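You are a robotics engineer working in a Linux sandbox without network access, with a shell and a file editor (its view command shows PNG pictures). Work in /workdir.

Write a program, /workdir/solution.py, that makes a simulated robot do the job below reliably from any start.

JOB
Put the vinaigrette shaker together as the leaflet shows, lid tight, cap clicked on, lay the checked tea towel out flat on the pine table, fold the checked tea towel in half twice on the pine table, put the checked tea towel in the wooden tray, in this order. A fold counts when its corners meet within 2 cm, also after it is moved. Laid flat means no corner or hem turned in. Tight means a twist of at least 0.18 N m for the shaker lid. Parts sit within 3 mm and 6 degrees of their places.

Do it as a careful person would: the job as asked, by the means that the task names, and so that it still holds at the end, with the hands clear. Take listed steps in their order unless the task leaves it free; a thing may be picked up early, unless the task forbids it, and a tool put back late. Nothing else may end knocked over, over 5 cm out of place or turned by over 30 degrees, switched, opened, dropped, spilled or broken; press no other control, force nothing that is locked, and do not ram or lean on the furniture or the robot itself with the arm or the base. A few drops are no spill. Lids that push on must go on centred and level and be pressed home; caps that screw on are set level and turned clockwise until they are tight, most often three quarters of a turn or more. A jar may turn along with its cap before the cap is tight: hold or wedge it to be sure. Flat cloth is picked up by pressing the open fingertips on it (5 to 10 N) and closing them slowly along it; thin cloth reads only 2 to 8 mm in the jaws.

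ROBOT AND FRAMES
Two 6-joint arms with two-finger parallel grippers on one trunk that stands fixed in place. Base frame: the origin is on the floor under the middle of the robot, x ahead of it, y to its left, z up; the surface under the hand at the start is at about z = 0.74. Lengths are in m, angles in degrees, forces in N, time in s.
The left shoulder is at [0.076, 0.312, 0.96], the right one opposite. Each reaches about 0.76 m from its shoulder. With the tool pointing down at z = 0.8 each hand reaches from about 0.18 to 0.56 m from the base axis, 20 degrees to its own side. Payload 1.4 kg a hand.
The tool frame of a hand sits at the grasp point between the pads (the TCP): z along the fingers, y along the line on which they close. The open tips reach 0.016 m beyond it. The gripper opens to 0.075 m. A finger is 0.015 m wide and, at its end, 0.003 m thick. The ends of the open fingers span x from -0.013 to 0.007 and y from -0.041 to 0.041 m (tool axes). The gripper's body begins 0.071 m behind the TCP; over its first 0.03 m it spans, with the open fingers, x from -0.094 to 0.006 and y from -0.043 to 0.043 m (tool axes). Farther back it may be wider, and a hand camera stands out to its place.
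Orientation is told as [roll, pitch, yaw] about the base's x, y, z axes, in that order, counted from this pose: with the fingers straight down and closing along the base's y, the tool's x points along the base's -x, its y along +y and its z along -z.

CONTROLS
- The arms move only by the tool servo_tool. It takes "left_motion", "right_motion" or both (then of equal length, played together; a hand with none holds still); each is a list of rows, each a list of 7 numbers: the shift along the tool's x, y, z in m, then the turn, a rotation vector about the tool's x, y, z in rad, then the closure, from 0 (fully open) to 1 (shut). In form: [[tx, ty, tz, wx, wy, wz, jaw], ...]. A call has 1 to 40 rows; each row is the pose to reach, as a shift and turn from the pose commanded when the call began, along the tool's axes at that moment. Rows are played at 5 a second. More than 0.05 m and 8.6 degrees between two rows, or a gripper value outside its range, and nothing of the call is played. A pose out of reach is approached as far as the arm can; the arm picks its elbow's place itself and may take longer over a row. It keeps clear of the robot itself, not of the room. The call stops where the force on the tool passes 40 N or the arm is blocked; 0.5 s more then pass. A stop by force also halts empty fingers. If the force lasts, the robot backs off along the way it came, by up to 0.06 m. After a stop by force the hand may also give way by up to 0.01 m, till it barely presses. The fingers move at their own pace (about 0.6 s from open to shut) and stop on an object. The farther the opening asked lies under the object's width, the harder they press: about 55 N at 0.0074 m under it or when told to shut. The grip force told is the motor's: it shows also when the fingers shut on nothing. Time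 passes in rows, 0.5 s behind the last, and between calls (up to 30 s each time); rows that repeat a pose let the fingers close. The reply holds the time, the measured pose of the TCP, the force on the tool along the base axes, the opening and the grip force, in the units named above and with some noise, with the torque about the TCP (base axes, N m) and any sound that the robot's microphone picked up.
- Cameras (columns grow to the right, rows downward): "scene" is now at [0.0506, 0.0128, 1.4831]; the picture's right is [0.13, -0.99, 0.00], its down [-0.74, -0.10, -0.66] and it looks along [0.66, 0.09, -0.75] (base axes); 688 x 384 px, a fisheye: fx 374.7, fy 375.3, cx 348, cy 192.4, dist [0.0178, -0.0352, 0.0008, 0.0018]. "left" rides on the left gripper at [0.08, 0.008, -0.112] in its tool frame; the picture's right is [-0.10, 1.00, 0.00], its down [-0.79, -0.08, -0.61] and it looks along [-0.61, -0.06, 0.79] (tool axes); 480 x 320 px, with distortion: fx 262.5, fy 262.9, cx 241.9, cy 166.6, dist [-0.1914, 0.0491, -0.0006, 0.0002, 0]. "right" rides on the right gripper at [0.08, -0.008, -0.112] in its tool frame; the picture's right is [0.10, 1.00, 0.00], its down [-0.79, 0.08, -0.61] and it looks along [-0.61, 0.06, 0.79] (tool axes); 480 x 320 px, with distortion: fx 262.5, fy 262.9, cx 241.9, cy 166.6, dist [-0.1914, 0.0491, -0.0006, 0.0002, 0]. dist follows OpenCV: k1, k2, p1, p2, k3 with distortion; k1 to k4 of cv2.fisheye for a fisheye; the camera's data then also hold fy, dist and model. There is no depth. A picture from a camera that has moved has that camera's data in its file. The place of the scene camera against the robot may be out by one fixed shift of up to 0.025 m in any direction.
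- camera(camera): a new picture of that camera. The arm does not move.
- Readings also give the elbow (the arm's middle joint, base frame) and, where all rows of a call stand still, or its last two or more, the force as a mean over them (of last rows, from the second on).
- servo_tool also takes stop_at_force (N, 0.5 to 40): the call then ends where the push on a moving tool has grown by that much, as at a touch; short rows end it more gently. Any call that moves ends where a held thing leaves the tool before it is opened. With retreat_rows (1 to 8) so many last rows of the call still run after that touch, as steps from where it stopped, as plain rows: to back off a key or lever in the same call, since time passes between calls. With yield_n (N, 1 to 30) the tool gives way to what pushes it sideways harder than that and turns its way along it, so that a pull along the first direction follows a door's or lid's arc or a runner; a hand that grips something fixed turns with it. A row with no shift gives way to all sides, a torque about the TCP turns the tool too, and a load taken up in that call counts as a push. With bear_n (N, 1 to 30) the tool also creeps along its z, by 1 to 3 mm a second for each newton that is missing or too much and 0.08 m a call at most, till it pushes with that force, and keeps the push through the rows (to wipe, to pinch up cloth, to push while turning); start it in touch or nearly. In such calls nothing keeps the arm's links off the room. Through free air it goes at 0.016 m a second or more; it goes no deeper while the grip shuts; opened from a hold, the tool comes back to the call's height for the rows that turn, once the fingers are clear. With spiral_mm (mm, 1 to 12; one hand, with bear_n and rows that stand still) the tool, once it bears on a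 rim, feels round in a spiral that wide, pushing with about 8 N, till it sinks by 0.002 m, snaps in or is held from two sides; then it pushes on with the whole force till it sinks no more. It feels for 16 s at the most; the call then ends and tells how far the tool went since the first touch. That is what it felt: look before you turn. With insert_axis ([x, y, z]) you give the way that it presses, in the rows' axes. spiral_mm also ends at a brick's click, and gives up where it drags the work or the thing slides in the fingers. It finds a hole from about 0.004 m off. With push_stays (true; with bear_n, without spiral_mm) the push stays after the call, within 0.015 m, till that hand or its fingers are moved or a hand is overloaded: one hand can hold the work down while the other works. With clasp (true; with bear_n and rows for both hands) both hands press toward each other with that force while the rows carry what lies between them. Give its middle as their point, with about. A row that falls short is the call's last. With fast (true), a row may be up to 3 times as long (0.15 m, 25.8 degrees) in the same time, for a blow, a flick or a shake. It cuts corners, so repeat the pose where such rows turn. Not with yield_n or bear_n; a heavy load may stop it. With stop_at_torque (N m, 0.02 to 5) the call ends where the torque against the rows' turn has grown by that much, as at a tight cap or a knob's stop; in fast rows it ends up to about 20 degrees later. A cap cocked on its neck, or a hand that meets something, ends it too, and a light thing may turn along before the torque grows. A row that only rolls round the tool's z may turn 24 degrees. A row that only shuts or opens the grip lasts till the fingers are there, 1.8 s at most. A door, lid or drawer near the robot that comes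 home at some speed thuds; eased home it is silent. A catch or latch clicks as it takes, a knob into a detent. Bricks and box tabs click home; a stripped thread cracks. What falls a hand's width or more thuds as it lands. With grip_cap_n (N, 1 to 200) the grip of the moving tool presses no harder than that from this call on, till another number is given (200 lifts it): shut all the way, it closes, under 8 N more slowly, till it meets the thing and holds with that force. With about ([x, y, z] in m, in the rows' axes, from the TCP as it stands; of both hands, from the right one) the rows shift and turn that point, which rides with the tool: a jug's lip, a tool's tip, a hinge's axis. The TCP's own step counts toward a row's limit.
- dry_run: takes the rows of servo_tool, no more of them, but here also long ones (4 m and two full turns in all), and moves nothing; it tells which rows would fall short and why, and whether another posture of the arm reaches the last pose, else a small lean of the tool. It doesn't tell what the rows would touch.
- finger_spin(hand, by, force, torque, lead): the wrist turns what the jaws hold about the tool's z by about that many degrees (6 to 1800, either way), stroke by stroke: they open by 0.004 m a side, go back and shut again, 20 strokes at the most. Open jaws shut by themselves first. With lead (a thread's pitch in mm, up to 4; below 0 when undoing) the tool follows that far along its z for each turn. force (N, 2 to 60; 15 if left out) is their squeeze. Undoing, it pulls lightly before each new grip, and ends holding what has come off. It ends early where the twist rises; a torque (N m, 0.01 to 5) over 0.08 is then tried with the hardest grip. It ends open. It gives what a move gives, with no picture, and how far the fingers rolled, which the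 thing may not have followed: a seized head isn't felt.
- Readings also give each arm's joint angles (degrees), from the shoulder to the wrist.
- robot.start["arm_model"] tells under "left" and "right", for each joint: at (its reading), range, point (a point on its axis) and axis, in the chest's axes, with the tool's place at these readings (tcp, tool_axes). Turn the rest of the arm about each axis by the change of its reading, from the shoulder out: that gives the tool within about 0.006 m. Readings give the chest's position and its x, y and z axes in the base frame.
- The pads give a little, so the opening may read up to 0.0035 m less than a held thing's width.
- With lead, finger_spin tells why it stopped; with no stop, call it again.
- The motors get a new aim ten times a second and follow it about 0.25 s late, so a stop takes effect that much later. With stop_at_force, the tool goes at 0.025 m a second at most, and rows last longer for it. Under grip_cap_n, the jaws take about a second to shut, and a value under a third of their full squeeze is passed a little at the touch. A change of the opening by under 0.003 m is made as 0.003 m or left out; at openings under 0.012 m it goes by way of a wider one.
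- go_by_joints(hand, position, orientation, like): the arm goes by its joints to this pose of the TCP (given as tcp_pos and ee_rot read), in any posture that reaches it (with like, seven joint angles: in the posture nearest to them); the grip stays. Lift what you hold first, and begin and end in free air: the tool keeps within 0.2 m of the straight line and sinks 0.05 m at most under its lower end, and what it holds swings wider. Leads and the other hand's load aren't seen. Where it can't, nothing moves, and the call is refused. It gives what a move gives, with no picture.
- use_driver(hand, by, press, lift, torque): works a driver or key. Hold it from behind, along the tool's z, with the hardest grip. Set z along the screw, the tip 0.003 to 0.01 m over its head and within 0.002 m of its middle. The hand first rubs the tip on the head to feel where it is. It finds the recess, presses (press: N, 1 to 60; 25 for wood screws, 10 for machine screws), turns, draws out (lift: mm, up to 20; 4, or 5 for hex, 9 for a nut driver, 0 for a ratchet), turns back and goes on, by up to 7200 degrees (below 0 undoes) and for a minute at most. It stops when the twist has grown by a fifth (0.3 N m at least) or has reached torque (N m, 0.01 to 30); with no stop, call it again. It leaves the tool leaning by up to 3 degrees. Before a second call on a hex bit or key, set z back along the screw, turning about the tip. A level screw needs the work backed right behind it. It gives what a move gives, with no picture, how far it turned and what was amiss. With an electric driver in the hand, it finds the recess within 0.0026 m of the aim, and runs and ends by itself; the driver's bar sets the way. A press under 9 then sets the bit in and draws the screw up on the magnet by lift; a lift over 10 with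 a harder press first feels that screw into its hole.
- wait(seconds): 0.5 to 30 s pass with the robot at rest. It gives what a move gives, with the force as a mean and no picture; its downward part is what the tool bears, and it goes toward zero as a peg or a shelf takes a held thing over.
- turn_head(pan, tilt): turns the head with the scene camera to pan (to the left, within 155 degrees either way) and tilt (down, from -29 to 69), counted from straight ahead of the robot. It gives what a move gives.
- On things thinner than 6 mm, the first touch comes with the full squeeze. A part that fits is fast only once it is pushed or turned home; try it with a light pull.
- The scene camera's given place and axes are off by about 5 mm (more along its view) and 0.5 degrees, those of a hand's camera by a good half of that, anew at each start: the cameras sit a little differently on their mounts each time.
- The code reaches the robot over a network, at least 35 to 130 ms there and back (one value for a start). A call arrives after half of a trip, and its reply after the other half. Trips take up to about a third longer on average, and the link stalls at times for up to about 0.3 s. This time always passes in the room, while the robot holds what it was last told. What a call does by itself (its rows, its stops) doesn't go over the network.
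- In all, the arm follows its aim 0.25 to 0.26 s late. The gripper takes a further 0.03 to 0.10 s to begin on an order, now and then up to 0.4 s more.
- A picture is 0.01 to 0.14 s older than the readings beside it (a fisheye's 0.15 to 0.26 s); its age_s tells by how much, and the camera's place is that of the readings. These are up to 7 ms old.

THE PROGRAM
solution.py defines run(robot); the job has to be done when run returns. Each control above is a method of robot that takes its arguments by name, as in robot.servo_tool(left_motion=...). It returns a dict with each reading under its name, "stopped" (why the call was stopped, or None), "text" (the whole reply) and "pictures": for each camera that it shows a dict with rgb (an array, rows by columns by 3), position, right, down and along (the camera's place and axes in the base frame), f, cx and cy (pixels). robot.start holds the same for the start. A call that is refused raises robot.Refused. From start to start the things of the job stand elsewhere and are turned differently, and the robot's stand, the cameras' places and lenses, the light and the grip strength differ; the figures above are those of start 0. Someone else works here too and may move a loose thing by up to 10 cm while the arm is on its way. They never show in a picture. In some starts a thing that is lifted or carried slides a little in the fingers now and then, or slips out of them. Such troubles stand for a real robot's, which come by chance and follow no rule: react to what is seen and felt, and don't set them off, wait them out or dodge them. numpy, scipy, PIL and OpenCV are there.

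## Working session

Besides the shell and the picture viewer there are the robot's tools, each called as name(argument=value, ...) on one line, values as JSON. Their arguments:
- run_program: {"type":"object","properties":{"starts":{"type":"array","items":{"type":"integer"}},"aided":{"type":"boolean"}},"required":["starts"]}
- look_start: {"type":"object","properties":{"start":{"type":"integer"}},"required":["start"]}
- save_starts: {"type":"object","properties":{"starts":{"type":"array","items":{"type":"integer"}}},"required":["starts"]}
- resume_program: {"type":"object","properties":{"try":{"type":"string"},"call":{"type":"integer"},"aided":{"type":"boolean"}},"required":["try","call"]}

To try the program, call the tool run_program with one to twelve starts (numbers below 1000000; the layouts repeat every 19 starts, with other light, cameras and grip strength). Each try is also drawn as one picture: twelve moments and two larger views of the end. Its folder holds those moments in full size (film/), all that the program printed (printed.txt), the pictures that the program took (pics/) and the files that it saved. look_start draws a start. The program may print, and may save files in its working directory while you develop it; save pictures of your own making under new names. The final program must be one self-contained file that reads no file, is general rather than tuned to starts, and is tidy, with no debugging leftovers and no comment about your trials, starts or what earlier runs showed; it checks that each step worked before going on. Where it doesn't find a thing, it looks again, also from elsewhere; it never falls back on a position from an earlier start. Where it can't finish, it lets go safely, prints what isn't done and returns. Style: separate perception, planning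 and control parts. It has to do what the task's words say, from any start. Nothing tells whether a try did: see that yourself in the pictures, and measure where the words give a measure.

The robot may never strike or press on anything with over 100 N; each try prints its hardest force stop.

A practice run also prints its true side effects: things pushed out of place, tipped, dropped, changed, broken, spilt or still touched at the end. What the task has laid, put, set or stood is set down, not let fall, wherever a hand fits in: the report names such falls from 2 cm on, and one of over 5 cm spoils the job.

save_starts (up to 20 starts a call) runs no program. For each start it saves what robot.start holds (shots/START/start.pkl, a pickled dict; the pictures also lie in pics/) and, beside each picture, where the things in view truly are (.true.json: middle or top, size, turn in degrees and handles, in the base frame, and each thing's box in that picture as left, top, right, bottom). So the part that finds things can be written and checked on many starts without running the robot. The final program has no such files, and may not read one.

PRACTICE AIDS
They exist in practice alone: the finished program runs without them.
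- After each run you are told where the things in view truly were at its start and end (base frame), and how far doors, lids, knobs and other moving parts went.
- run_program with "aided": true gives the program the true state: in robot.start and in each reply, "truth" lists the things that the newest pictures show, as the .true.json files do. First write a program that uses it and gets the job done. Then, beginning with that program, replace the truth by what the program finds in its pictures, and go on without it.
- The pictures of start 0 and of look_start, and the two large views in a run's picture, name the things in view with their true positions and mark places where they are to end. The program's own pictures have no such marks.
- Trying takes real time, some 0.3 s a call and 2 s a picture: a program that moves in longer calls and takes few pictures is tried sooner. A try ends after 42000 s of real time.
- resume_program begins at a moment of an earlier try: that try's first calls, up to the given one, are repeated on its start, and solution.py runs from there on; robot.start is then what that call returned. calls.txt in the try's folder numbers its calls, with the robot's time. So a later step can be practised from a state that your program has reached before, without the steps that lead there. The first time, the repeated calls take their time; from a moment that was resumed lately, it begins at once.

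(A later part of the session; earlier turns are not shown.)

```bash
cd /workdir/dev; ls -la . src; wc -l src/*; cat xk.py
```

```text
.:
total 28760
drwxr-xr-x 4 agent agent     4096 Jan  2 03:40 .
drwxr-xr-x 8 agent agent     4096 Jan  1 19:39 ..
-rw-r--r-- 1 agent agent     1282 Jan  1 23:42 a.py
-rw-r--r-- 1 agent agent      575 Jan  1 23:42 b.py
-rw-r--r-- 1 agent agent     1232 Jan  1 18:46 base0.py
-rw-r--r-- 1 agent agent     3801 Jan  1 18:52 base1.py
-rw-r--r-- 1 agent agent     9576 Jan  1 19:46 base2.py
-rw-r--r-- 1 agent agent      883 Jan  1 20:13 build.py
-rw-r--r-- 1 agent agent     1549 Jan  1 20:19 c1.py
-rw-r--r-- 1 agent agent     2539 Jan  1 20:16 c2.py
-rw-r--r-- 1 agent agent      852 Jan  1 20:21 c3.py
-rw-r--r-- 1 agent agent      741 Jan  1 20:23 c4.py
-rw-r--r-- 1 agent agent      724 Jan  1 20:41 c5.py
-rw-r--r-- 1 agent agent      556 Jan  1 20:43 c6.py
-rw-r--r-- 1 agent agent     1877 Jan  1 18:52 cam.py
-rw-r--r-- 1 agent agent     2095 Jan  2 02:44 d1.py
-rw-r--r-- 1 agent agent     1105 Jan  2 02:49 d2.py
-rw-r--r-- 1 agent agent     1522 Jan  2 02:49 d3.py
-rw-r--r-- 1 agent agent     2023 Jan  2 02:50 d4.py
-rw-r--r-- 1 agent agent     1197 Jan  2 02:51 d5.py
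-rw-r--r-- 1 agent agent      740 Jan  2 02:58 d6.py
-rw-r--r-- 1 agent agent     2047 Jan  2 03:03 d7.py
-rw-r--r-- 1 agent agent      648 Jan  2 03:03 d8.py
-rw-r--r-- 1 agent agent     1122 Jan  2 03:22 d9.py
-rw-r--r-- 1 agent agent      748 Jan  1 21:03 data.py
-rw-r--r-- 1 agent agent     4937 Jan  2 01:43 dbg.py
-rw-r--r-- 1 agent agent   107596 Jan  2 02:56 dry.pkl
-rw-r--r-- 1 agent agent      473 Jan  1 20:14 ed.py
-rw-r--r-- 1 agent agent      318 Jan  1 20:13 env.py
-rw-r--r-- 1 agent agent    85232 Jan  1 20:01 err.pkl
-rw-r--r-- 1 agent agent    10159 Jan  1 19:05 err_005_start17.pkl
-rw-r--r-- 1 agent agent    10159 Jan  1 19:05 err_005_start3.pkl
-rw-r--r-- 1 agent agent     1434 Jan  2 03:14 fake.py
-rw-r--r-- 1 agent agent      567 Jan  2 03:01 fk.py
-rw-r--r-- 1 agent agent     2261 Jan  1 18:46 kin.py
-rwxr-xr-x 1 agent agent      221 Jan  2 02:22 mk.sh
-rw-r--r-- 1 agent agent     1138 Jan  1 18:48 mont.py
-rw-r--r-- 1 agent agent      532 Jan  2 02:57 o1.py
-rw-r--r-- 1 agent agent      382 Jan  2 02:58 o2.py
-rw-r--r-- 1 agent agent      461 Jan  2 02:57 o3.py
-rw-r--r-- 1 agent agent      505 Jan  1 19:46 ortho.py
-rw-r--r-- 1 agent agent 28615234 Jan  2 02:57 overviews.pkl
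-rw-r--r-- 1 agent agent      278 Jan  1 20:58 p0.py
-rw-r--r-- 1 agent agent      310 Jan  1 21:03 p1.py
-rw-r--r-- 1 agent agent      797 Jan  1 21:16 p10.py
-rw-r--r-- 1 agent agent     1852 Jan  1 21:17 p11.py
-rw-r--r-- 1 agent agent      553 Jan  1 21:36 p12.py
-rw-r--r-- 1 agent agent      676 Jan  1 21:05 p2.py
-rw-r--r-- 1 agent agent      599 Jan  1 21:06 p3.py
-rw-r--r-- 1 agent agent      597 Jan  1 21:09 p4.py
-rw-r--r-- 1 agent agent     1175 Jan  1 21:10 p5.py
-rw-r--r-- 1 agent agent      685 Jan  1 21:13 p6.py
-rw-r--r-- 1 agent agent      235 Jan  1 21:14 p7.py
-rw-r--r-- 1 agent agent      415 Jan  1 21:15 p8.py
-rw-r--r-- 1 agent agent     1246 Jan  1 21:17 p9.py
-rw-r--r-- 1 agent agent   179387 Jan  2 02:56 pairs.pkl
-rw-r--r-- 1 agent agent     1668 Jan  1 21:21 q1.py
-rw-r--r-- 1 agent agent      617 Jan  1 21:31 q2.py
-rw-r--r-- 1 agent agent      342 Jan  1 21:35 q3.py
-rw-r--r-- 1 agent agent      577 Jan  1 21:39 q4.py
-rw-r--r-- 1 agent agent      487 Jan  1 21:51 q5.py
-rw-r--r-- 1 agent agent     1088 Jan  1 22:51 q6.py
drwxr-xr-x 2 agent agent     4096 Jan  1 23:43 src
drwxr-xr-x 2 agent agent     4096 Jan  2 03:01 src_bak_038
-rw-r--r-- 1 agent agent      821 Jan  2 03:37 t1.py
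-rw-r--r-- 1 agent agent      430 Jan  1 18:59 t2.py
-rw-r--r-- 1 agent agent      922 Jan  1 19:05 t3.py
-rw-r--r-- 1 agent agent     2501 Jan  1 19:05 t4.py
-rw-r--r-- 1 agent agent      519 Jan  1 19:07 t5.py
-rw-r--r-- 1 agent agent     2501 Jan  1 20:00 t6.py
-rw-r--r-- 1 agent agent     1549 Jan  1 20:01 t7.py
-rw-r--r-- 1 agent agent     2620 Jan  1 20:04 t8.py
-rw-r--r-- 1 agent agent     1079 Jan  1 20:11 t9.py
-rwxr-xr-x 1 agent agent      608 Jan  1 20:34 tr.sh
-rw-r--r-- 1 agent agent      308 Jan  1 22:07 v1.py
-rw-r--r-- 1 agent agent     1084 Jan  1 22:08 v2.py
-rw-r--r-- 1 agent agent      853 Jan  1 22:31 v3.py
-rw-r--r-- 1 agent agent      457 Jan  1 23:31 v4.py
-rw-r--r-- 1 agent agent      838 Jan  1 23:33 v5.py
-rw-r--r-- 1 agent agent      382 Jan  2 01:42 v6.py
-rw-r--r-- 1 agent agent      366 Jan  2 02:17 v7.py
-rw-r--r-- 1 agent agent      297 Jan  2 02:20 v8.py
-rw-r--r-- 1 agent agent      722 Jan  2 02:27 v9.py
-rw-r--r-- 1 agent agent      992 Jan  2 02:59 w1.py
-rw-r--r-- 1 agent agent      839 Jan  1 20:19 x1.py
-rw-r--r-- 1 agent agent      536 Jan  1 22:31 x10.py
-rw-r--r-- 1 agent agent     1308 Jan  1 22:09 x11.py
-rw-r--r-- 1 agent agent     1937 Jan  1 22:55 x12.py
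-rw-r--r-- 1 agent agent     3254 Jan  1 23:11 x13.py
-rw-r--r-- 1 agent agent     4585 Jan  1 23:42 x14.py
-rw-r--r-- 1 agent agent     4005 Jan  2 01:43 x15.py
-rw-r--r-- 1 agent agent     1383 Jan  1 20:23 x2.py
-rw-r--r-- 1 agent agent     3193 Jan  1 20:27 x3.py
-rw-r--r-- 1 agent agent     1176 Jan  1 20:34 x4.py
-rw-r--r-- 1 agent agent      392 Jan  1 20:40 x5.py
-rw-r--r-- 1 agent agent      708 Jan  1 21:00 x6.py
-rw-r--r-- 1 agent agent     1136 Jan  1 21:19 x7.py
-rw-r--r-- 1 agent agent      636 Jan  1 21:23 x8.py
-rw-r--r-- 1 agent agent     1098 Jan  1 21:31 x9.py
-rw-r--r-- 1 agent agent     1589 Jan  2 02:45 xd.py
-rw-r--r-- 1 agent agent     3816 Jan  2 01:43 xf.py
-rw-r--r-- 1 agent agent     3398 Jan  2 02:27 xg.py
-rw-r--r-- 1 agent agent     3907 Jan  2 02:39 xh.py
-rw-r--r-- 1 agent agent     4003 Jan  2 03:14 xi.py
-rw-r--r-- 1 agent agent     3230 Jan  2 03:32 xj.py
-rw-r--r-- 1 agent agent     7615 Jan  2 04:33 xk.py

src:
total 144
drwxr-xr-x 2 agent agent  4096 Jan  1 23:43 .
drwxr-xr-x 4 agent agent  4096 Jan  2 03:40 ..
-rw-r--r-- 1 agent agent  7519 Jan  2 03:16 10_geometry.py
-rw-r--r-- 1 agent agent 11762 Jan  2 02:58 20_view.py
-rw-r--r-- 1 agent agent  4950 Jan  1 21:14 22_calibration.py
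-rw-r--r-- 1 agent agent  3604 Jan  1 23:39 23_layout.py
-rw-r--r-- 1 agent agent 16992 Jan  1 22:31 24_parts.py
-rw-r--r-- 1 agent agent  8834 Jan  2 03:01 26_cloth.py
-rw-r--r-- 1 agent agent 13588 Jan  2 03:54 30_planning.py
-rw-r--r-- 1 agent agent  5423 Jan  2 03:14 32_cloth_planning.py
-rw-r--r-- 1 agent agent 12313 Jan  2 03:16 40_control.py
-rw-r--r-- 1 agent agent  1749 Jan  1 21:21 50_job.py
-rw-r--r-- 1 agent agent 16048 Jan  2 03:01 52_shaker.py
-rw-r--r-- 1 agent agent 10574 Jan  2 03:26 60_towel.py
   214 src/10_geometry.py
   256 src/20_view.py
   104 src/22_calibration.py
    69 src/23_layout.py
   364 src/24_parts.py
   178 src/26_cloth.py
   304 src/30_planning.py
   106 src/32_cloth_planning.py
   255 src/40_control.py
    37 src/50_job.py
   343 src/52_shaker.py
   204 src/60_towel.py
  2434 total
def C(): return np.array(TRUTH['checked tea towel']['own_corners'])
def mm(v): return (np.asarray(v)*1000).round(0).astype(int).tolist()
def resume(robot):
    rig,(layout,parts,spread)=restore(robot,BLOB); job=TowelJob(rig,layout,parts.values()); job.parts=parts; job.spread=spread; return job
def gaps():
    c=C(); return 'c1-c0',mm(c[1]-c[0]),'c2-c3',mm(c[2]-c[3]),'c3-c0',mm(c[3]-c[0]),'max',round(1000*norm(c[:,None]-c).max()),'open',TRUTH['checked tea towel']['lies_open'],'top',TRUTH['checked tea towel']['top_z']
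def aim(job,a,sheet,point,yaws,gap):
    rig=job.rig; pose=job.plan(a,point,yaws,gap)
    rig.travel(a,leant_into_reach(a,pose.backed(0.06),2) or pose.raised(0.04),hold=3,gap=WIDEST,grip_cap_n=200)
    seen=sheet.seen_again(point,Cloth(rig.look(a),job.layout,patch(point)))
    trace('shift',None if seen is None else mm(seen-point),round(yaw_of(pose)),round(angle_between(pose.R[:,2],-UP)),level=0)
    return pose if seen is None else pose.shifted(seen-point)
def along(line,turns=(0,10,-10),sides=(0,180)): return [(abs(t)/10,line+s+t) for t in turns for s in sides]
def plough(job,a,sheet,edge,inward,line,depth,spare=0.008,roll=10):
    rig=job.rig; gap=depth+spare; u=heading(inward)
    pose=aim(job,a,sheet,edge+u*(depth-spare)/2,along(inward+90),gap)
    pose=pose.turned(rotation(np.cross(u,UP)*roll),pose.to_base(TIPS)).raised(gap/2*math.sin(math.radians(roll)))
    pose=job.press_on(a,pose,gap,7,0.0012); push=a.load
    with contextlib.suppress(Dropped): rig.follow({a:[a.target.shifted(u*gap/2)]},least=8,gap=0,push={a:push},hold=3)
    trace('ploughed',mm(a.pose.p-pose.p),a.opening,a.force,'sag',job.sag[a],level=0)
    rig.straight({a:pose.shifted(u*gap/2).raised(0.012)},pace=0.01); job.grips[a]=wrap(yaw_of(pose)-line); job.check_grips(); rig.look(a)
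def pair(job,stations,span,**o):
    job.carry({a:[(vec(c[:2],z)+heading(line)*a.side*span/2,line) for c,z,line in stations] for a in job.rig.arms},**o)
def lay(job,centre,way,length,span,line,floor=TABLE,drag=0.04,pace=0.018,end=0.008):
    u=heading(way); free=centre-u*length/2
    pair(job,[(free-u*(0.025+drag),floor+length+0.045,line)],span,hold=6,pace=pace); job.rig.look(); trace('hang',*gaps(),mm(C()[:,2]-TABLE),level=0)
    st=[(-0.07,1.12),(0.0,1.02),(0.1,0.92),(0.27,0.8),(0.54,0.63),(0.82,0.38),(0.97,0.17)]
    pair(job,[(free+u*(a*length-drag*(1-a/2)),floor+h*length,line) for a,h in st]+[(free+u*(length-0.008),floor+end,line)],span,pace=pace); job.rig.look(); trace('laid',*gaps(),level=0)
def away(job,name):
    L,R=job.rig.arms; job.release(L,R,gap=0.025); job.withdraw(); job.survey(); trace(name,*gaps(),level=0); checkpoint(name,job.rig,(job.layout,job.parts,job.spread))
def held(job):
    L,R=job.rig.arms; l,r=(a.target.to_base(TIPS) for a in (L,R)); trace('open',L.opening,R.opening,'span',norm(fingertips(L)-fingertips(R)),level=0); return (l+r)/2,norm(l-r)
def shut(job,arms,rows):
    for _ in range(4):
        with contextlib.suppress(Dropped): job.rig.grip(arms,0,rows=rows,hold=3); break
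        for a in arms: a.gap=a.opening
        trace('again',[a.opening for a in arms],level=0)
def tuck(job,a,pose,gap,line,force=8,rows=8):
    c0=C(); pose=job.press_on(a,pose,gap,force,0.0012); f=a.force[2]; shut(job,[a],rows); o=a.opening
    job.grips[a]=wrap(yaw_of(pose)-line); job.rig.straight({a:pose.raised(0.004)},pace=0.01); job.rig.look(a); trace('tuck',a.name,'f',f,'open',o,a.opening,mm((C()-c0)[:,:2]),level=0)
def fold1(job,bias=0.004,gap=0.03,line2=172):
    rig=job.rig; L,R=rig.arms; S=Sheet(job.survey(),0); trace('sheet',mm(S.size),level=0); h=S.size[0]/2; c0=C()
    pts={L:S.at(-h+0.016,-bias),R:S.at(h-0.016,-bias)}; line=bearing(pts[L]-pts[R]); length=0.485*S.size[1]
    tuck(job,L,aim(job,L,S,pts[L],along(line),gap),gap,line)
    tip=L.target.to_base(TIPS); job.carry({L:[(tip+UP*0.004,None)]},lean=38)
    rig.look(); trace('first',mm(C()-c0),level=0); tuck(job,R,aim(job,R,S,pts[R],along(line),gap),gap,line); mid,span=held(job); rig.look(); trace('second',mm(C()-c0),level=0)
    pair(job,[(mid,TABLE+0.03,line),(mid,TABLE+0.12,line),(mid,TABLE+length+0.045,line2)],span,hold=0,pace=0.018)
    lay(job,vec(0.40,job.spread.centre[1]+0.02,0),line2-90,length,span,line2); away(job,'fold1')
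def fold2(job,bias=0.004,gap=0.045,force=13,rows=14,inset=0.02):
    rig=job.rig; L,R=rig.arms; S=Sheet(job.survey(),-10); trace('sheet',mm(S.size),level=0); h=S.size[1]/2
    pts={L:S.at(bias,h-0.016),R:S.at(bias,-h+inset)}; line=bearing(pts[L]-pts[R]); length=0.485*S.size[0]
    tuck(job,R,aim(job,R,S,pts[R],along(line),gap),gap,line,force,rows)
    job.carry({R:[(R.target.to_base(TIPS)+UP*0.002,None)]},lean=30)
    tuck(job,L,aim(job,L,S,pts[L],along(line),gap),gap,line,force,rows)
    mid,span=held(job)
    pair(job,[(mid,TABLE+0.03,line),(mid,TABLE+0.1,line),(mid,TABLE+length+0.045,line)],span,hold=0,pace=0.018)
    lay(job,vec(0.39,-0.04,0),180,length,span,90); away(job,'fold2')
def test(job,a,point,yaw,gap,force,rows,name,roll=0,u=None,pitch=0):
    rig=job.rig; pose=tips_at(at_height(point,TABLE),tool_axes(yaw,pitch))
    if roll: pose=pose.turned(rotation(np.cross(u,UP)*roll),pose.to_base(TIPS)).raised(gap/2*math.sin(math.radians(roll)))
    rig.travel(a,pose.raised(0.04),height=0.8,hold=0,gap=gap,grip_cap_n=200); c0=C(); pose=job.press_on(a,pose,gap,force,0.004); f=a.force[2]
    for _ in range(3):
        with contextlib.suppress(Dropped): rig.grip([a],0,rows=rows,hold=3); break
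        a.gap=a.opening; trace('again',a.opening,a.force,level=0)
    o=a.opening; rig.straight({a:pose.raised(0.025)},pace=0.01); rig.look(a); trace(name,'open',o,a.opening,'f',f,'sag',job.sag[a],mm(C()-c0),level=0)
    rig.straight({a:pose.raised(0.003)},pace=0.01,hold=0); rig.grip([a],gap,rows=3,hold=1); rig.straight({a:pose.raised(0.04)},hold=0); rig.look(a)
def tests(job):
    L,R=job.rig.arms; S=Sheet(job.survey(),-10); w,h=S.size/2; y=S.yaw
    test(job,R,S.at(-w+0.014,-h+0.014),y+45,0.06,8,8,'astride near')
    test(job,R,S.at(0.03,-h+0.005),y,0.06,8,8,'across sym')
    test(job,L,S.at(-0.03,0.03),y,0.075,10,16,'top wide slow')
    test(job,L,S.at(0.07,0.06),y,0.06,20,8,'top hard')
def regrip(job,a,sheet,point,u,line,depth=0.024,spare=0.014,force=7):
    rig=job.rig; gap=depth+spare; c0=C()
    pose=aim(job,a,sheet,point+u*(depth-spare)/2,along(line),gap); pose=job.press_on(a,pose,gap,force,0.002); push=a.load
    try: rig.follow({a:[a.target.shifted(u*gap/2)]},least=8,gap=0,push={a:push},hold=3)
    except Dropped: trace('dropped',level=0); a.gap=a.opening; shut(job,[a],4)
    o=a.opening; rig.straight({a:replace(a.pose,R=pose.R).raised(0.004)},pace=0.01); job.grips[a]=wrap(yaw_of(pose)-line); job.check_grips(); rig.look(a)
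    trace('regrip',a.name,mm(a.pose.p-pose.p),o,a.opening,'sag',job.sag[a],mm((C()-c0)[:,:2]),level=0)
def shift(job,centre,line2=90,floor=TABLE,name='moved'):
    rig=job.rig; L,R=rig.arms; S=Sheet(job.survey(),0); trace('sheet',mm(S.size),level=0); w,h=S.size/2
    pts={a:S.at(-w,a.side*(h-0.018)) for a in rig.arms}; line=bearing(pts[L]-pts[R]); length=0.97*S.size[0]-0.012; u=heading(S.yaw)
    regrip(job,R,S,pts[R],u,line); job.carry({R:[(R.target.to_base(TIPS)+UP*0.002,None)]},lean=30); regrip(job,L,S,pts[L],u,line); mid,span=held(job)
    pair(job,[(mid+u*0.01,TABLE+0.03,line),(mid+u*0.04,TABLE+0.1,line),(mid+u*0.1,TABLE+length+0.045,line)],span,hold=0,pace=0.018)
    lay(job,centre,line2+90,length,span,line2,floor); away(job,name)
def side(job):
    rig=job.rig; R=rig.right; c=C().mean(0); rig.travel(R,holding(R,vec(c[0]-0.07,c[1]-0.05,0.785),90,35),hold=3,gap=WIDEST); rig.look(R); job.withdraw(R)
```

```bash
cd /workdir/dev; cat src/10_geometry.py src/40_control.py src/50_job.py
```

```text
"""Assembles the vinaigrette shaker, then lays out, folds and puts away the tea towel.

The file has five parts: geometry, perception (pictures to things), planning (things to
poses), control (poses to calls on the robot) and the job itself. Lengths are in metres,
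angles in degrees, and poses are true ones: the readings are corrected by a calibration
that the robot makes at the start.
"""
import contextlib
import functools
import itertools
import math
import re
from dataclasses import dataclass, replace

import cv2
import numpy as np
from scipy import ndimage
from scipy.spatial import cKDTree
from scipy.spatial.transform import Rotation

TABLE = 0.74
UP = np.array([0.0, 0.0, 1.0])


class Trouble(Exception):
    """A step of the job did not work out."""


class Dropped(Trouble):
    """What a hand held has left it."""


# ======================================================================================
# Geometry
# ======================================================================================

def vec(*parts):
    return np.hstack(parts).astype(float)


def norm(v):
    return np.linalg.norm(v, axis=-1)


def unit(v):
    return v / np.maximum(norm(v), 1e-12)[..., None]


def heading(angle):
    """The level unit vector at this angle from the base's x."""
    return vec(math.cos(math.radians(angle)), math.sin(math.radians(angle)), 0)


def bearing(v):
    return math.degrees(math.atan2(v[1], v[0]))


def wrap(angle, period=360):
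    return (angle + period / 2) % period - period / 2


def angle_between(a, b):
    return math.degrees(math.acos(np.clip(unit(a) @ unit(b), -1, 1)))


def at_height(point, z):
    return vec(point[0], point[1], z)


def rotation(rotvec):
    """The matrix of a rotation vector given in degrees."""
    return cv2.Rodrigues(np.radians(np.asarray(rotvec, float)))[0]


def rotvec_of(matrix):
    return Rotation.from_matrix(matrix).as_rotvec(degrees=True)


def rotation_between(a, b):
    return rotation(unit(np.cross(a, b)) * angle_between(a, b))


def cross2(a, b):
    return a[..., 0] * b[..., 1] - a[..., 1] * b[..., 0]


FINGERS_DOWN = np.diag([-1.0, 1.0, -1.0])


def tool_axes(yaw, lean=0.0, toward=None):
    """Fingers down, turned by yaw, then their tips leant toward a bearing (yaw if none)."""
    side = np.cross(heading(yaw if toward is None else toward), UP)
    return rotation(side * lean) @ rotation(UP * yaw) @ FINGERS_DOWN


@dataclass
class Pose:
    p: np.ndarray
    R: np.ndarray

    def shifted(self, shift):
        return Pose(self.p + shift, self.R)

    def raised(self, height):
        return self.shifted(UP * height)

    def backed(self, distance):
        return self.shifted(-self.R[:, 2] * distance)

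    def turned(self, turn, about):
        return Pose(about + turn @ (self.p - about), turn @ self.R)

    def toward(self, other, share):
        return Pose(self.p + (other.p - self.p) * share,
                    self.R @ rotation(rotvec_of(self.R.T @ other.R) * share))

    def to_base(self, points):
        return self.p + points @ self.R.T

    def to_local(self, points):
        return (points - self.p) @ self.R

    def then(self, local):
        return Pose(self.to_base(local.p), self.R @ local.R)

    def inverse(self):
        return Pose(-self.p @ self.R, self.R.T)


class Chain:
    """The kinematics of one arm, with its joints' stiffness and friction."""

    LOW = np.array([-148.0, -88, 35, -88, -88, -118])
    HIGH = np.array([148.0, 118, 175, 88, 88, 118])
    AXES = np.array([[0.0, 0, 1], [0, 1, 0], [0, 1, 0], [0, 1, 0], [0, 0, 1], [1, 0, 0]])
    LINKS = np.array([[0.02, 0, 0], [0, 0, 0.264], [0.245, 0, 0.06], [0.074, 0, 0], [0, 0, 0],
                      [0.1663, 0, -0.044]])
    ZERO = np.array([0.0, 0, 90, 0, 0, 0])
    FLANGE = np.array([[0.0, 0, 1], [0, 1, 0], [-1, 0, 0]])
    STIFFNESS = np.radians([80.0, 75, 80, 14, 10, 10])
    HAND_BALLS = np.array([[-0.044, 0, -0.125], [-0.044, 0, -0.085], [-0.035, 0, -0.045], [-0.015, 0, -0.005],
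                           [0.08, 0, -0.112]])
    RADII = vec([0.06] * 2, [0.046] * 5, [0.065] * 3, 0.035, 0.055, 0.048, 0.04, 0.025, 0.025)

    def __init__(self, side):
        self.base = vec(0.06, 0.3 * side, 0.96)

    def frames(self, q):
        """The tool's pose, and a point on each joint's axis with that axis."""
        p, R, points, axes = self.base, np.eye(3), [], []
        for axis, angle, link in zip(self.AXES, q - self.ZERO, self.LINKS):
            points.append(p)
            axes.append(R @ axis)
            R = R @ rotation(axis * angle)
            p = p + R @ link
        return Pose(p, R @ self.FLANGE), np.array(points), np.array(axes)

    def forward(self, q):
        return self.frames(q)[0]

    def balls(self, q):
        """The centres of the balls, of RADII, that enclose forearm, wrist and hand."""
        pose, points, axes = self.frames(q)
        return np.vstack([np.linspace(points[2], points[3], 8)[:7], np.linspace(points[3], points[4], 3),
                          points[4] + 0.07 * axes[4], pose.to_base(self.HAND_BALLS)])

    def inverse(self, pose):
        """The joint angles for a pose, or None where it is too far away."""
        wrist = pose.p - pose.R @ vec(0.044, 0, 0.1663) - self.base
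        pan = bearing(wrist)
        local = rotation(-UP * pan) @ pose.R
        yaw = math.asin(min(max(local[1, 2], -1), 1))
        pitch = math.atan2(-local[2, 2], local[0, 2])
        hand = rotation((0, math.degrees(pitch), 0)) @ rotation(UP * math.degrees(yaw))
        rest = hand.T @ local @ self.FLANGE.T
        out = math.hypot(wrist[0], wrist[1]) - 0.02 - 0.074 * math.cos(pitch)
        up = wrist[2] + 0.074 * math.sin(pitch)
        upper, fore = 0.264, math.hypot(0.245, 0.06)
        cosine = (out * out + up * up - upper * upper - fore * fore) / (2 * upper * fore)
        if abs(cosine) > 1:
            return None
        bend = math.acos(cosine)
        shoulder = math.atan2(out, up) - math.atan2(fore * math.sin(bend), upper + fore * cosine)
        elbow = bend + math.atan2(0.06, 0.245)
        return np.degrees([math.radians(pan), shoulder, elbow, pitch - shoulder - elbow + math.pi / 2,
                           yaw, math.atan2(rest[2, 1], rest[1, 1])])

    def true_pose(self, q, errors):
        """Where the tool is at a reading, given six joint offsets and the base's shift (mm)."""
        return self.forward(q + errors[:6] + self._sag(q)).shifted(errors[6:9] / 1000)

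    def reading_for(self, pose, errors):
        q = self.inverse(pose.shifted(-errors[6:9] / 1000))
        return None if q is None else q - errors[:6] - self._sag(q - errors[:6])

    @staticmethod
    def _sag(q):
        """The wrist droops as the hand is held out."""
        return vec(0, 0, 0, 0.65 * math.sin(math.radians(q[1] + q[2] + q[3])), 0, 0)

    def margin(self, q):
        return -99.0 if q is None else min((q - self.LOW).min(), (self.HIGH - q).min())

    def deflection(self, q, force):
        """How far the joints' aims have to lead for the tool to push with this force."""
        pose, points, axes = self.frames(q)
        return np.cross(axes, pose.p - points) @ force / self.STIFFNESS

    def play(self, q):
        """How far each joint trails its aim by friction. The shoulder's grows with its load."""
        pose, points, axes = self.frames(q)
        lever = np.cross(points[[2, 3, 5]] - points[1], -UP) @ axes[1]
        load = abs(lever @ (10.8, 7.1, 13.0))
        return vec(0.42, 0.33 + 0.11 * load, 0.88, 0.85, 0.7, 0.8)


# ======================================================================================
# Control
# ======================================================================================

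class Arm:
    """One arm: its calibration, its last reading, and the aim that its servo holds."""

    def __init__(self, name, start):
        self.name = name
        self.side = 1 if name == "left" else -1
        self.chain = Chain(self.side)
        self.errors = np.zeros(9)
        self.read(start)
        self.rated_mount = self.chain.forward(self.q).inverse().then(camera_pose(start["pictures"][name]))
        self.mount = self.rated_mount
        self.aim, self.goal = self.q.copy(), self.q.copy()
        self.course = np.zeros(6)
        self.trim = np.zeros((2, 6))
        self.unsure = np.ones(6, bool)
        self.gap = self.opening
        self.load = np.zeros(3)

    def read(self, reply):
        axes = Rotation.from_euler("xyz", reply[self.name + "_ee_rot"], degrees=True).as_matrix()
        self.q = self.chain.inverse(Pose(vec(reply[self.name + "_tcp_pos"]), axes @ FINGERS_DOWN))
        self.force = vec(reply.get(self.name + "_mean force", reply[self.name + "_force"]))
        self.torque = vec(reply[self.name + "_torque"])
        self.opening = reply[self.name + "_opening"]

    @property
    def pose(self):
        return self.chain.true_pose(self.q, self.errors)

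    @property
    def target(self):
        """The pose that the arm was last sent to."""
        return self.chain.true_pose(self.goal, self.errors)

    def joints_for(self, pose):
        return self.chain.reading_for(pose, self.errors)

    def margin(self, pose):
        return self.chain.margin(self.joints_for(pose))

    def outward(self, point):
        """The bearing of a point from this arm's base."""
        return bearing(point - self.chain.base)

    def lead(self, q, course):
        """What the aim has to be ahead by for joints that move the way of `course`."""
        trim = np.where(course > 0, self.trim[0], self.trim[1])
        return course * self.chain.play(q) + abs(course) * trim

    def learn(self, run_in):
        """After a move through free air, takes in how far the joints really trailed."""
        moved = (run_in * self.course > 0.5) & (abs(self.course) > 0.99)
        miss = np.where(moved, self.aim - self.q - self.lead(self.q, self.course), 0)
        astray = self.unsure | (abs(miss) > 1)
        self.aim = self.aim - np.where(astray, miss, 0)
        for row, way in enumerate((self.course > 0, self.course < 0)):
            self.trim[row] = np.clip(self.trim[row] + np.where(way & ~astray, 0.7 * miss, 0), -1, 1)
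        self.unsure &= ~moved

    def lose_aim(self):
        """The robot has set a new aim by itself: it is guessed from the force on the tool."""
        self.aim = self.q + self.chain.deflection(self.q, -self.force * (norm(self.force) > 4))
        self.goal = self.q.copy()
        self.course, self.load = np.zeros(6), np.zeros(3)
        self.unsure[:] = True


@dataclass
class Step:
    """One row for one arm: joint angles, the opening, and the force that the tool pushes with."""
    q: np.ndarray
    gap: float
    push: np.ndarray


class Rig:
    """Moves the arms to true poses and takes pictures with true camera poses."""

    ROW_SHIFT, ROW_TURN = 0.048, 8.3

    def __init__(self, robot):
        self.robot = robot
        self.left, self.right = self.arms = Arm("left", robot.start), Arm("right", robot.start)
        self.scene_error = np.zeros(6)
        self.sounds = []
        RIG[0] = self  #DBG

    def other(self, arm):
        return self.left if arm is self.right else self.right

    def call(self, name, **arguments):
        reply = getattr(self.robot, name)(**arguments)
        for arm in self.arms:
            arm.read(reply)
        self.sounds += [line for line in reply["text"].splitlines() if line.startswith("heard")]
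        return reply

    def look(self, arm=None):
        """A picture by this arm's camera, or by the scene camera."""
        name = arm.name if arm else "scene"
        picture = self.robot.camera(camera=name)["pictures"][name]
        if arm is None:
            return View(picture, corrected(camera_pose(picture), self.scene_error))
        arm.q = arm.chain.inverse(camera_pose(picture).then(arm.rated_mount.inverse()))
        return View(picture, arm.pose.then(arm.mount), arm.q, arm.pose)

    def play(self, tracks, hold=2, free=True, **options):
        """Plays tracks of equal length, {arm: [Step]}. Tells whether a stop asked for in `options` came."""
        rows = {arm: self._rows(arm, steps + steps[-1:] * hold) for arm, steps in tracks.items()}
        rows = self._refined(rows)
        count = len(next(iter(rows.values()))) - 1
        for first in range(0, count, 40):
            batch = {arm: track[first:first + 41] for arm, track in rows.items()}
            motions = {arm.name + "_motion": self._relative(arm, track) for arm, track in batch.items()}
            for arm, track in batch.items():
                arm.aim, arm.course, step = track[-1]
                arm.goal, arm.gap, arm.load = step.q, step.gap, step.push
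            if self._servo(list(batch), motions, options):
                return True
            for arm, track in batch.items():
                if "bear_n" in options:
                    arm.lose_aim()
                elif free and hold and first + 40 >= count and not arm.load.any() and norm(arm.force) < 4:
                    arm.learn(arm.goal - track[max(len(track) - hold - 5, 0)][2].q)
        return False

    def _servo(self, arms, motions, options):
        reply = self.call("servo_tool", **motions, **options)
        stopped = reply["stopped"]
        if stopped or "out of reach" in reply["text"]:
            for arm in arms:
                arm.lose_aim()
        if max(map(float, re.findall(r"short by ([\d.]+) m", reply["text"])), default=0) > 0.012:
            raise Trouble("the arm fell short of its way")
        if stopped and "left the tool" in stopped:
            raise Dropped(stopped)
        if stopped and not {"stop_at_force", "stop_at_torque"} & set(options):
            raise Trouble(f"the arm was stopped: {stopped}")
        return bool(stopped)

    @staticmethod
    def _rows(arm, steps):
        """The aims that make the soft, sticky joints pass through the steps."""
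        rows, course, last = [(arm.aim, arm.course, Step(arm.goal, arm.gap, arm.load))], arm.course, arm.goal
        for step in steps:
            course = np.clip(course + (step.q - last) / 0.06, -1, 1)
            last = step.q
            aim = step.q + arm.lead(step.q, course) + arm.chain.deflection(step.q, step.push)
            rows.append((np.clip(aim, Chain.LOW + 0.5, Chain.HIGH - 0.5), course, step))
        return rows

    def _refined(self, rows):
        """Splits rows that are longer than the servo takes."""
        parts = 1
        for arm, track in rows.items():
            poses = [arm.chain.forward(row[0]) for row in track]
            sizes = [max(norm(b.p - a.p) / self.ROW_SHIFT, norm(rotvec_of(a.R.T @ b.R)) / self.ROW_TURN)
                     for a, b in zip(poses, poses[1:])]
            parts = np.maximum(parts, np.ceil(sizes)).astype(int)
        return {arm: track[:1] + [(a[0] + (b[0] - a[0]) * k / n, b[1], b[2])
                                  for a, b, n in zip(track, track[1:], parts) for k in range(1, n + 1)]
                for arm, track in rows.items()}

    def _relative(self, arm, track):
        origin = arm.chain.forward(track[0][0]).inverse()
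        rows = []
        for aim, _, step in track[1:]:
            pose = origin.then(arm.chain.forward(aim))
            closure = min(max(1 - step.gap / WIDEST, 0), 1)
            rows.append(vec(pose.p, np.radians(rotvec_of(pose.R)), closure).tolist())
        return rows

    def follow(self, routes, pace=0.03, gap=None, push=None, least=1, **options):
        """Takes the arms together along {arm: [Pose]}, by their joints from pose to pose."""
        knots = {}
        for arm, poses in routes.items():
            joints = [arm.joints_for(pose) for pose in poses]
            if min(arm.chain.margin(q) for q in joints) < 0:
                raise Trouble(f"a pose is out of the {arm.name} arm's reach")
            knots[arm] = np.array([arm.goal] + joints)
        lengths = np.max([[self._length(arm, a, b, pace) for a, b in zip(q, q[1:])]
                          for arm, q in knots.items()], axis=0)
        marks = np.r_[0, np.cumsum(lengths + 1e-6)]
        count = max(least, math.ceil(marks[-1]) + (marks[-1] > 2))
        shares = np.arange(1, count + 1) / count
        places = marks[-1] * (shares - 0.06 * np.sin(2 * np.pi * shares))
        tracks = {}
        for arm, q in knots.items():
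            joints = np.array([np.interp(places, marks, column) for column in q.T]).T
            end_gap = arm.gap if gap is None else gap
            end_push = np.zeros(3) if push is None else push[arm]
            tracks[arm] = [Step(row, arm.gap + (end_gap - arm.gap) * share, arm.load + (end_push - arm.load) * share)
                           for row, share in zip(joints, shares)]
        return self.play(tracks, **options)

    @staticmethod
    def _length(arm, a, b, pace):
        """The number of rows that the way between two postures takes."""
        poses = [arm.chain.forward(a + (b - a) * share) for share in (0, 0.5, 1)]
        return sum(max(norm(v.p - u.p) / pace, norm(rotvec_of(u.R.T @ v.R)) / 5.8) for u, v in zip(poses, poses[1:]))

    def straight(self, goals, **options):
        """Takes the tools together in straight lines to {arm: Pose}."""
        count = max(math.ceil(max(norm(pose.p - arm.target.p) / 0.02, norm(rotvec_of(arm.target.R.T @ pose.R)) / 8))
                    for arm, pose in goals.items()) or 1
        return self.follow({arm: [arm.target.toward(pose, k / count) for k in range(1, count + 1)]
                            for arm, pose in goals.items()}, **options)

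    def settle(self, goals, within=0.001, tries=6, way=-UP):
        """Works off what friction has left between the tools and {arm: Pose}, across `way`.

        Tiny moves stick and slip, so the joints back off and ease in again, from the side that
        suits a further move along `way`.
        """
        for attempt in range(tries + 1):
            tracks = {}
            for arm, pose in goals.items():
                wanted, error = arm.joints_for(pose), pose.p - arm.pose.p
                if norm(error - 0.7 * way * (error @ way)) > within * (1 + attempt / 8) or abs(wanted - arm.q).max() > 1:
                    run_in = wanted - arm.joints_for(pose.shifted(-0.008 * way))
                    run_in = np.where(run_in < -0.1, -1, 1) * np.clip(abs(run_in), 0.8, 2)
                    tracks[arm] = [Step(wanted - run_in * share, arm.gap, np.zeros(3))
                                   for share in (1.0, 1.1, 1.1, 1.1, 1.03, 0.55, 0.22, 0.07, 0)]
            trace("settle", [round(1000 * norm((pose.p - arm.pose.p)[:2]), 1) for arm, pose in goals.items()], level=2)  #DBG
            if not tracks or attempt == tries:
                break
            self.play(tracks)

    def grip(self, arms, gap, rows=1, hold=2, **options):
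        """Sets the opening while the arms keep their aims."""
        motions = {}
        for arm in arms:
            gaps = np.linspace(arm.gap, gap, rows + 1)[1:].tolist() + [gap] * hold
            motions[arm.name + "_motion"] = [[0.0] * 6 + [min(max(1 - g / WIDEST, 0), 1)] for g in gaps]
            arm.gap = gap
        self._servo(arms, motions, options)

    def relax(self, *arms):
        """Stops pushing, where the tools are."""
        self.follow({arm: [arm.pose] for arm in arms}, least=3, free=False)

    def travel(self, arm, pose, height=OVERHEAD, **options):
        """Goes up, over everything at this height, and down to a pose; short ways stay as low as their ends."""
        if norm((pose.p - arm.target.p)[:2]) < 0.02:
            height = max(pose.p[2], arm.target.p[2])
        if arm.target.p[2] < height - 0.02:
            top = overhead(arm, arm.target, height)
            self.straight({arm: top}, hold=0)
        self.follow({arm: [overhead(arm, pose, height), pose]}, **options)


# ======================================================================================
# The job
# ======================================================================================

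def park(rig, *arms):
    rig.follow({arm: [parking(arm)] for arm in arms or rig.arms}, pace=0.04, gap=WIDEST)


def calibrate(rig):
    """Calibrates arms and cameras. Returns the table's layout and the views of the board."""
    park(rig)
    rig.call("turn_head", pan=0, tilt=58)
    overview = rig.look()
    board, tray = find_board(overview), find_tray(overview)
    if board is None or tray is None:
        raise Trouble("the board or the tray is not to be seen")
    fit = Calibration(rig.arms, board, tray)
    fit.add(None, overview, fit.BOARD, fit.TRAY)
    tours = {rig.right: [(pose, fit.TRAY) for pose in tray_viewpoints(rig.right, tray)], rig.left: []}
    for arm, tour in tours.items():
        for pose, slab in tour + [(pose, fit.BOARD) for pose in board_viewpoints(arm, board)]:
            rig.follow({arm: [pose]}, hold=3)
            fit.add(arm, rig.look(arm), slab)
        park(rig, arm)
    fit.solve((40, 25, 12, 6), [fit.BOARD])
    fit.solve((16, 10, 6, 3, 3), [fit.BOARD, fit.TRAY])
    trace("calibrated", fit.x.round(1), [fit.support(arm) for arm in (None, *rig.arms)])  #DBG
    keep("fit", rig.arms, board, tray)  #DBG
    rig.scene_error = fit.scene_error(fit.x)
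    for arm in rig.arms:
        arm.errors, arm.mount = fit.errors(arm, fit.x), fit.mount(arm, fit.x)
    for shot in fit.shots:
        shot.view.pose = fit.camera(shot.arm, shot.view, fit.x)
    layout = Layout(overview, fit.slab(fit.BOARD, fit.x), fit.slab(fit.TRAY, fit.x))
    return layout, [shot.view for shot in fit.shots if fit.BOARD in shot.cues]
```

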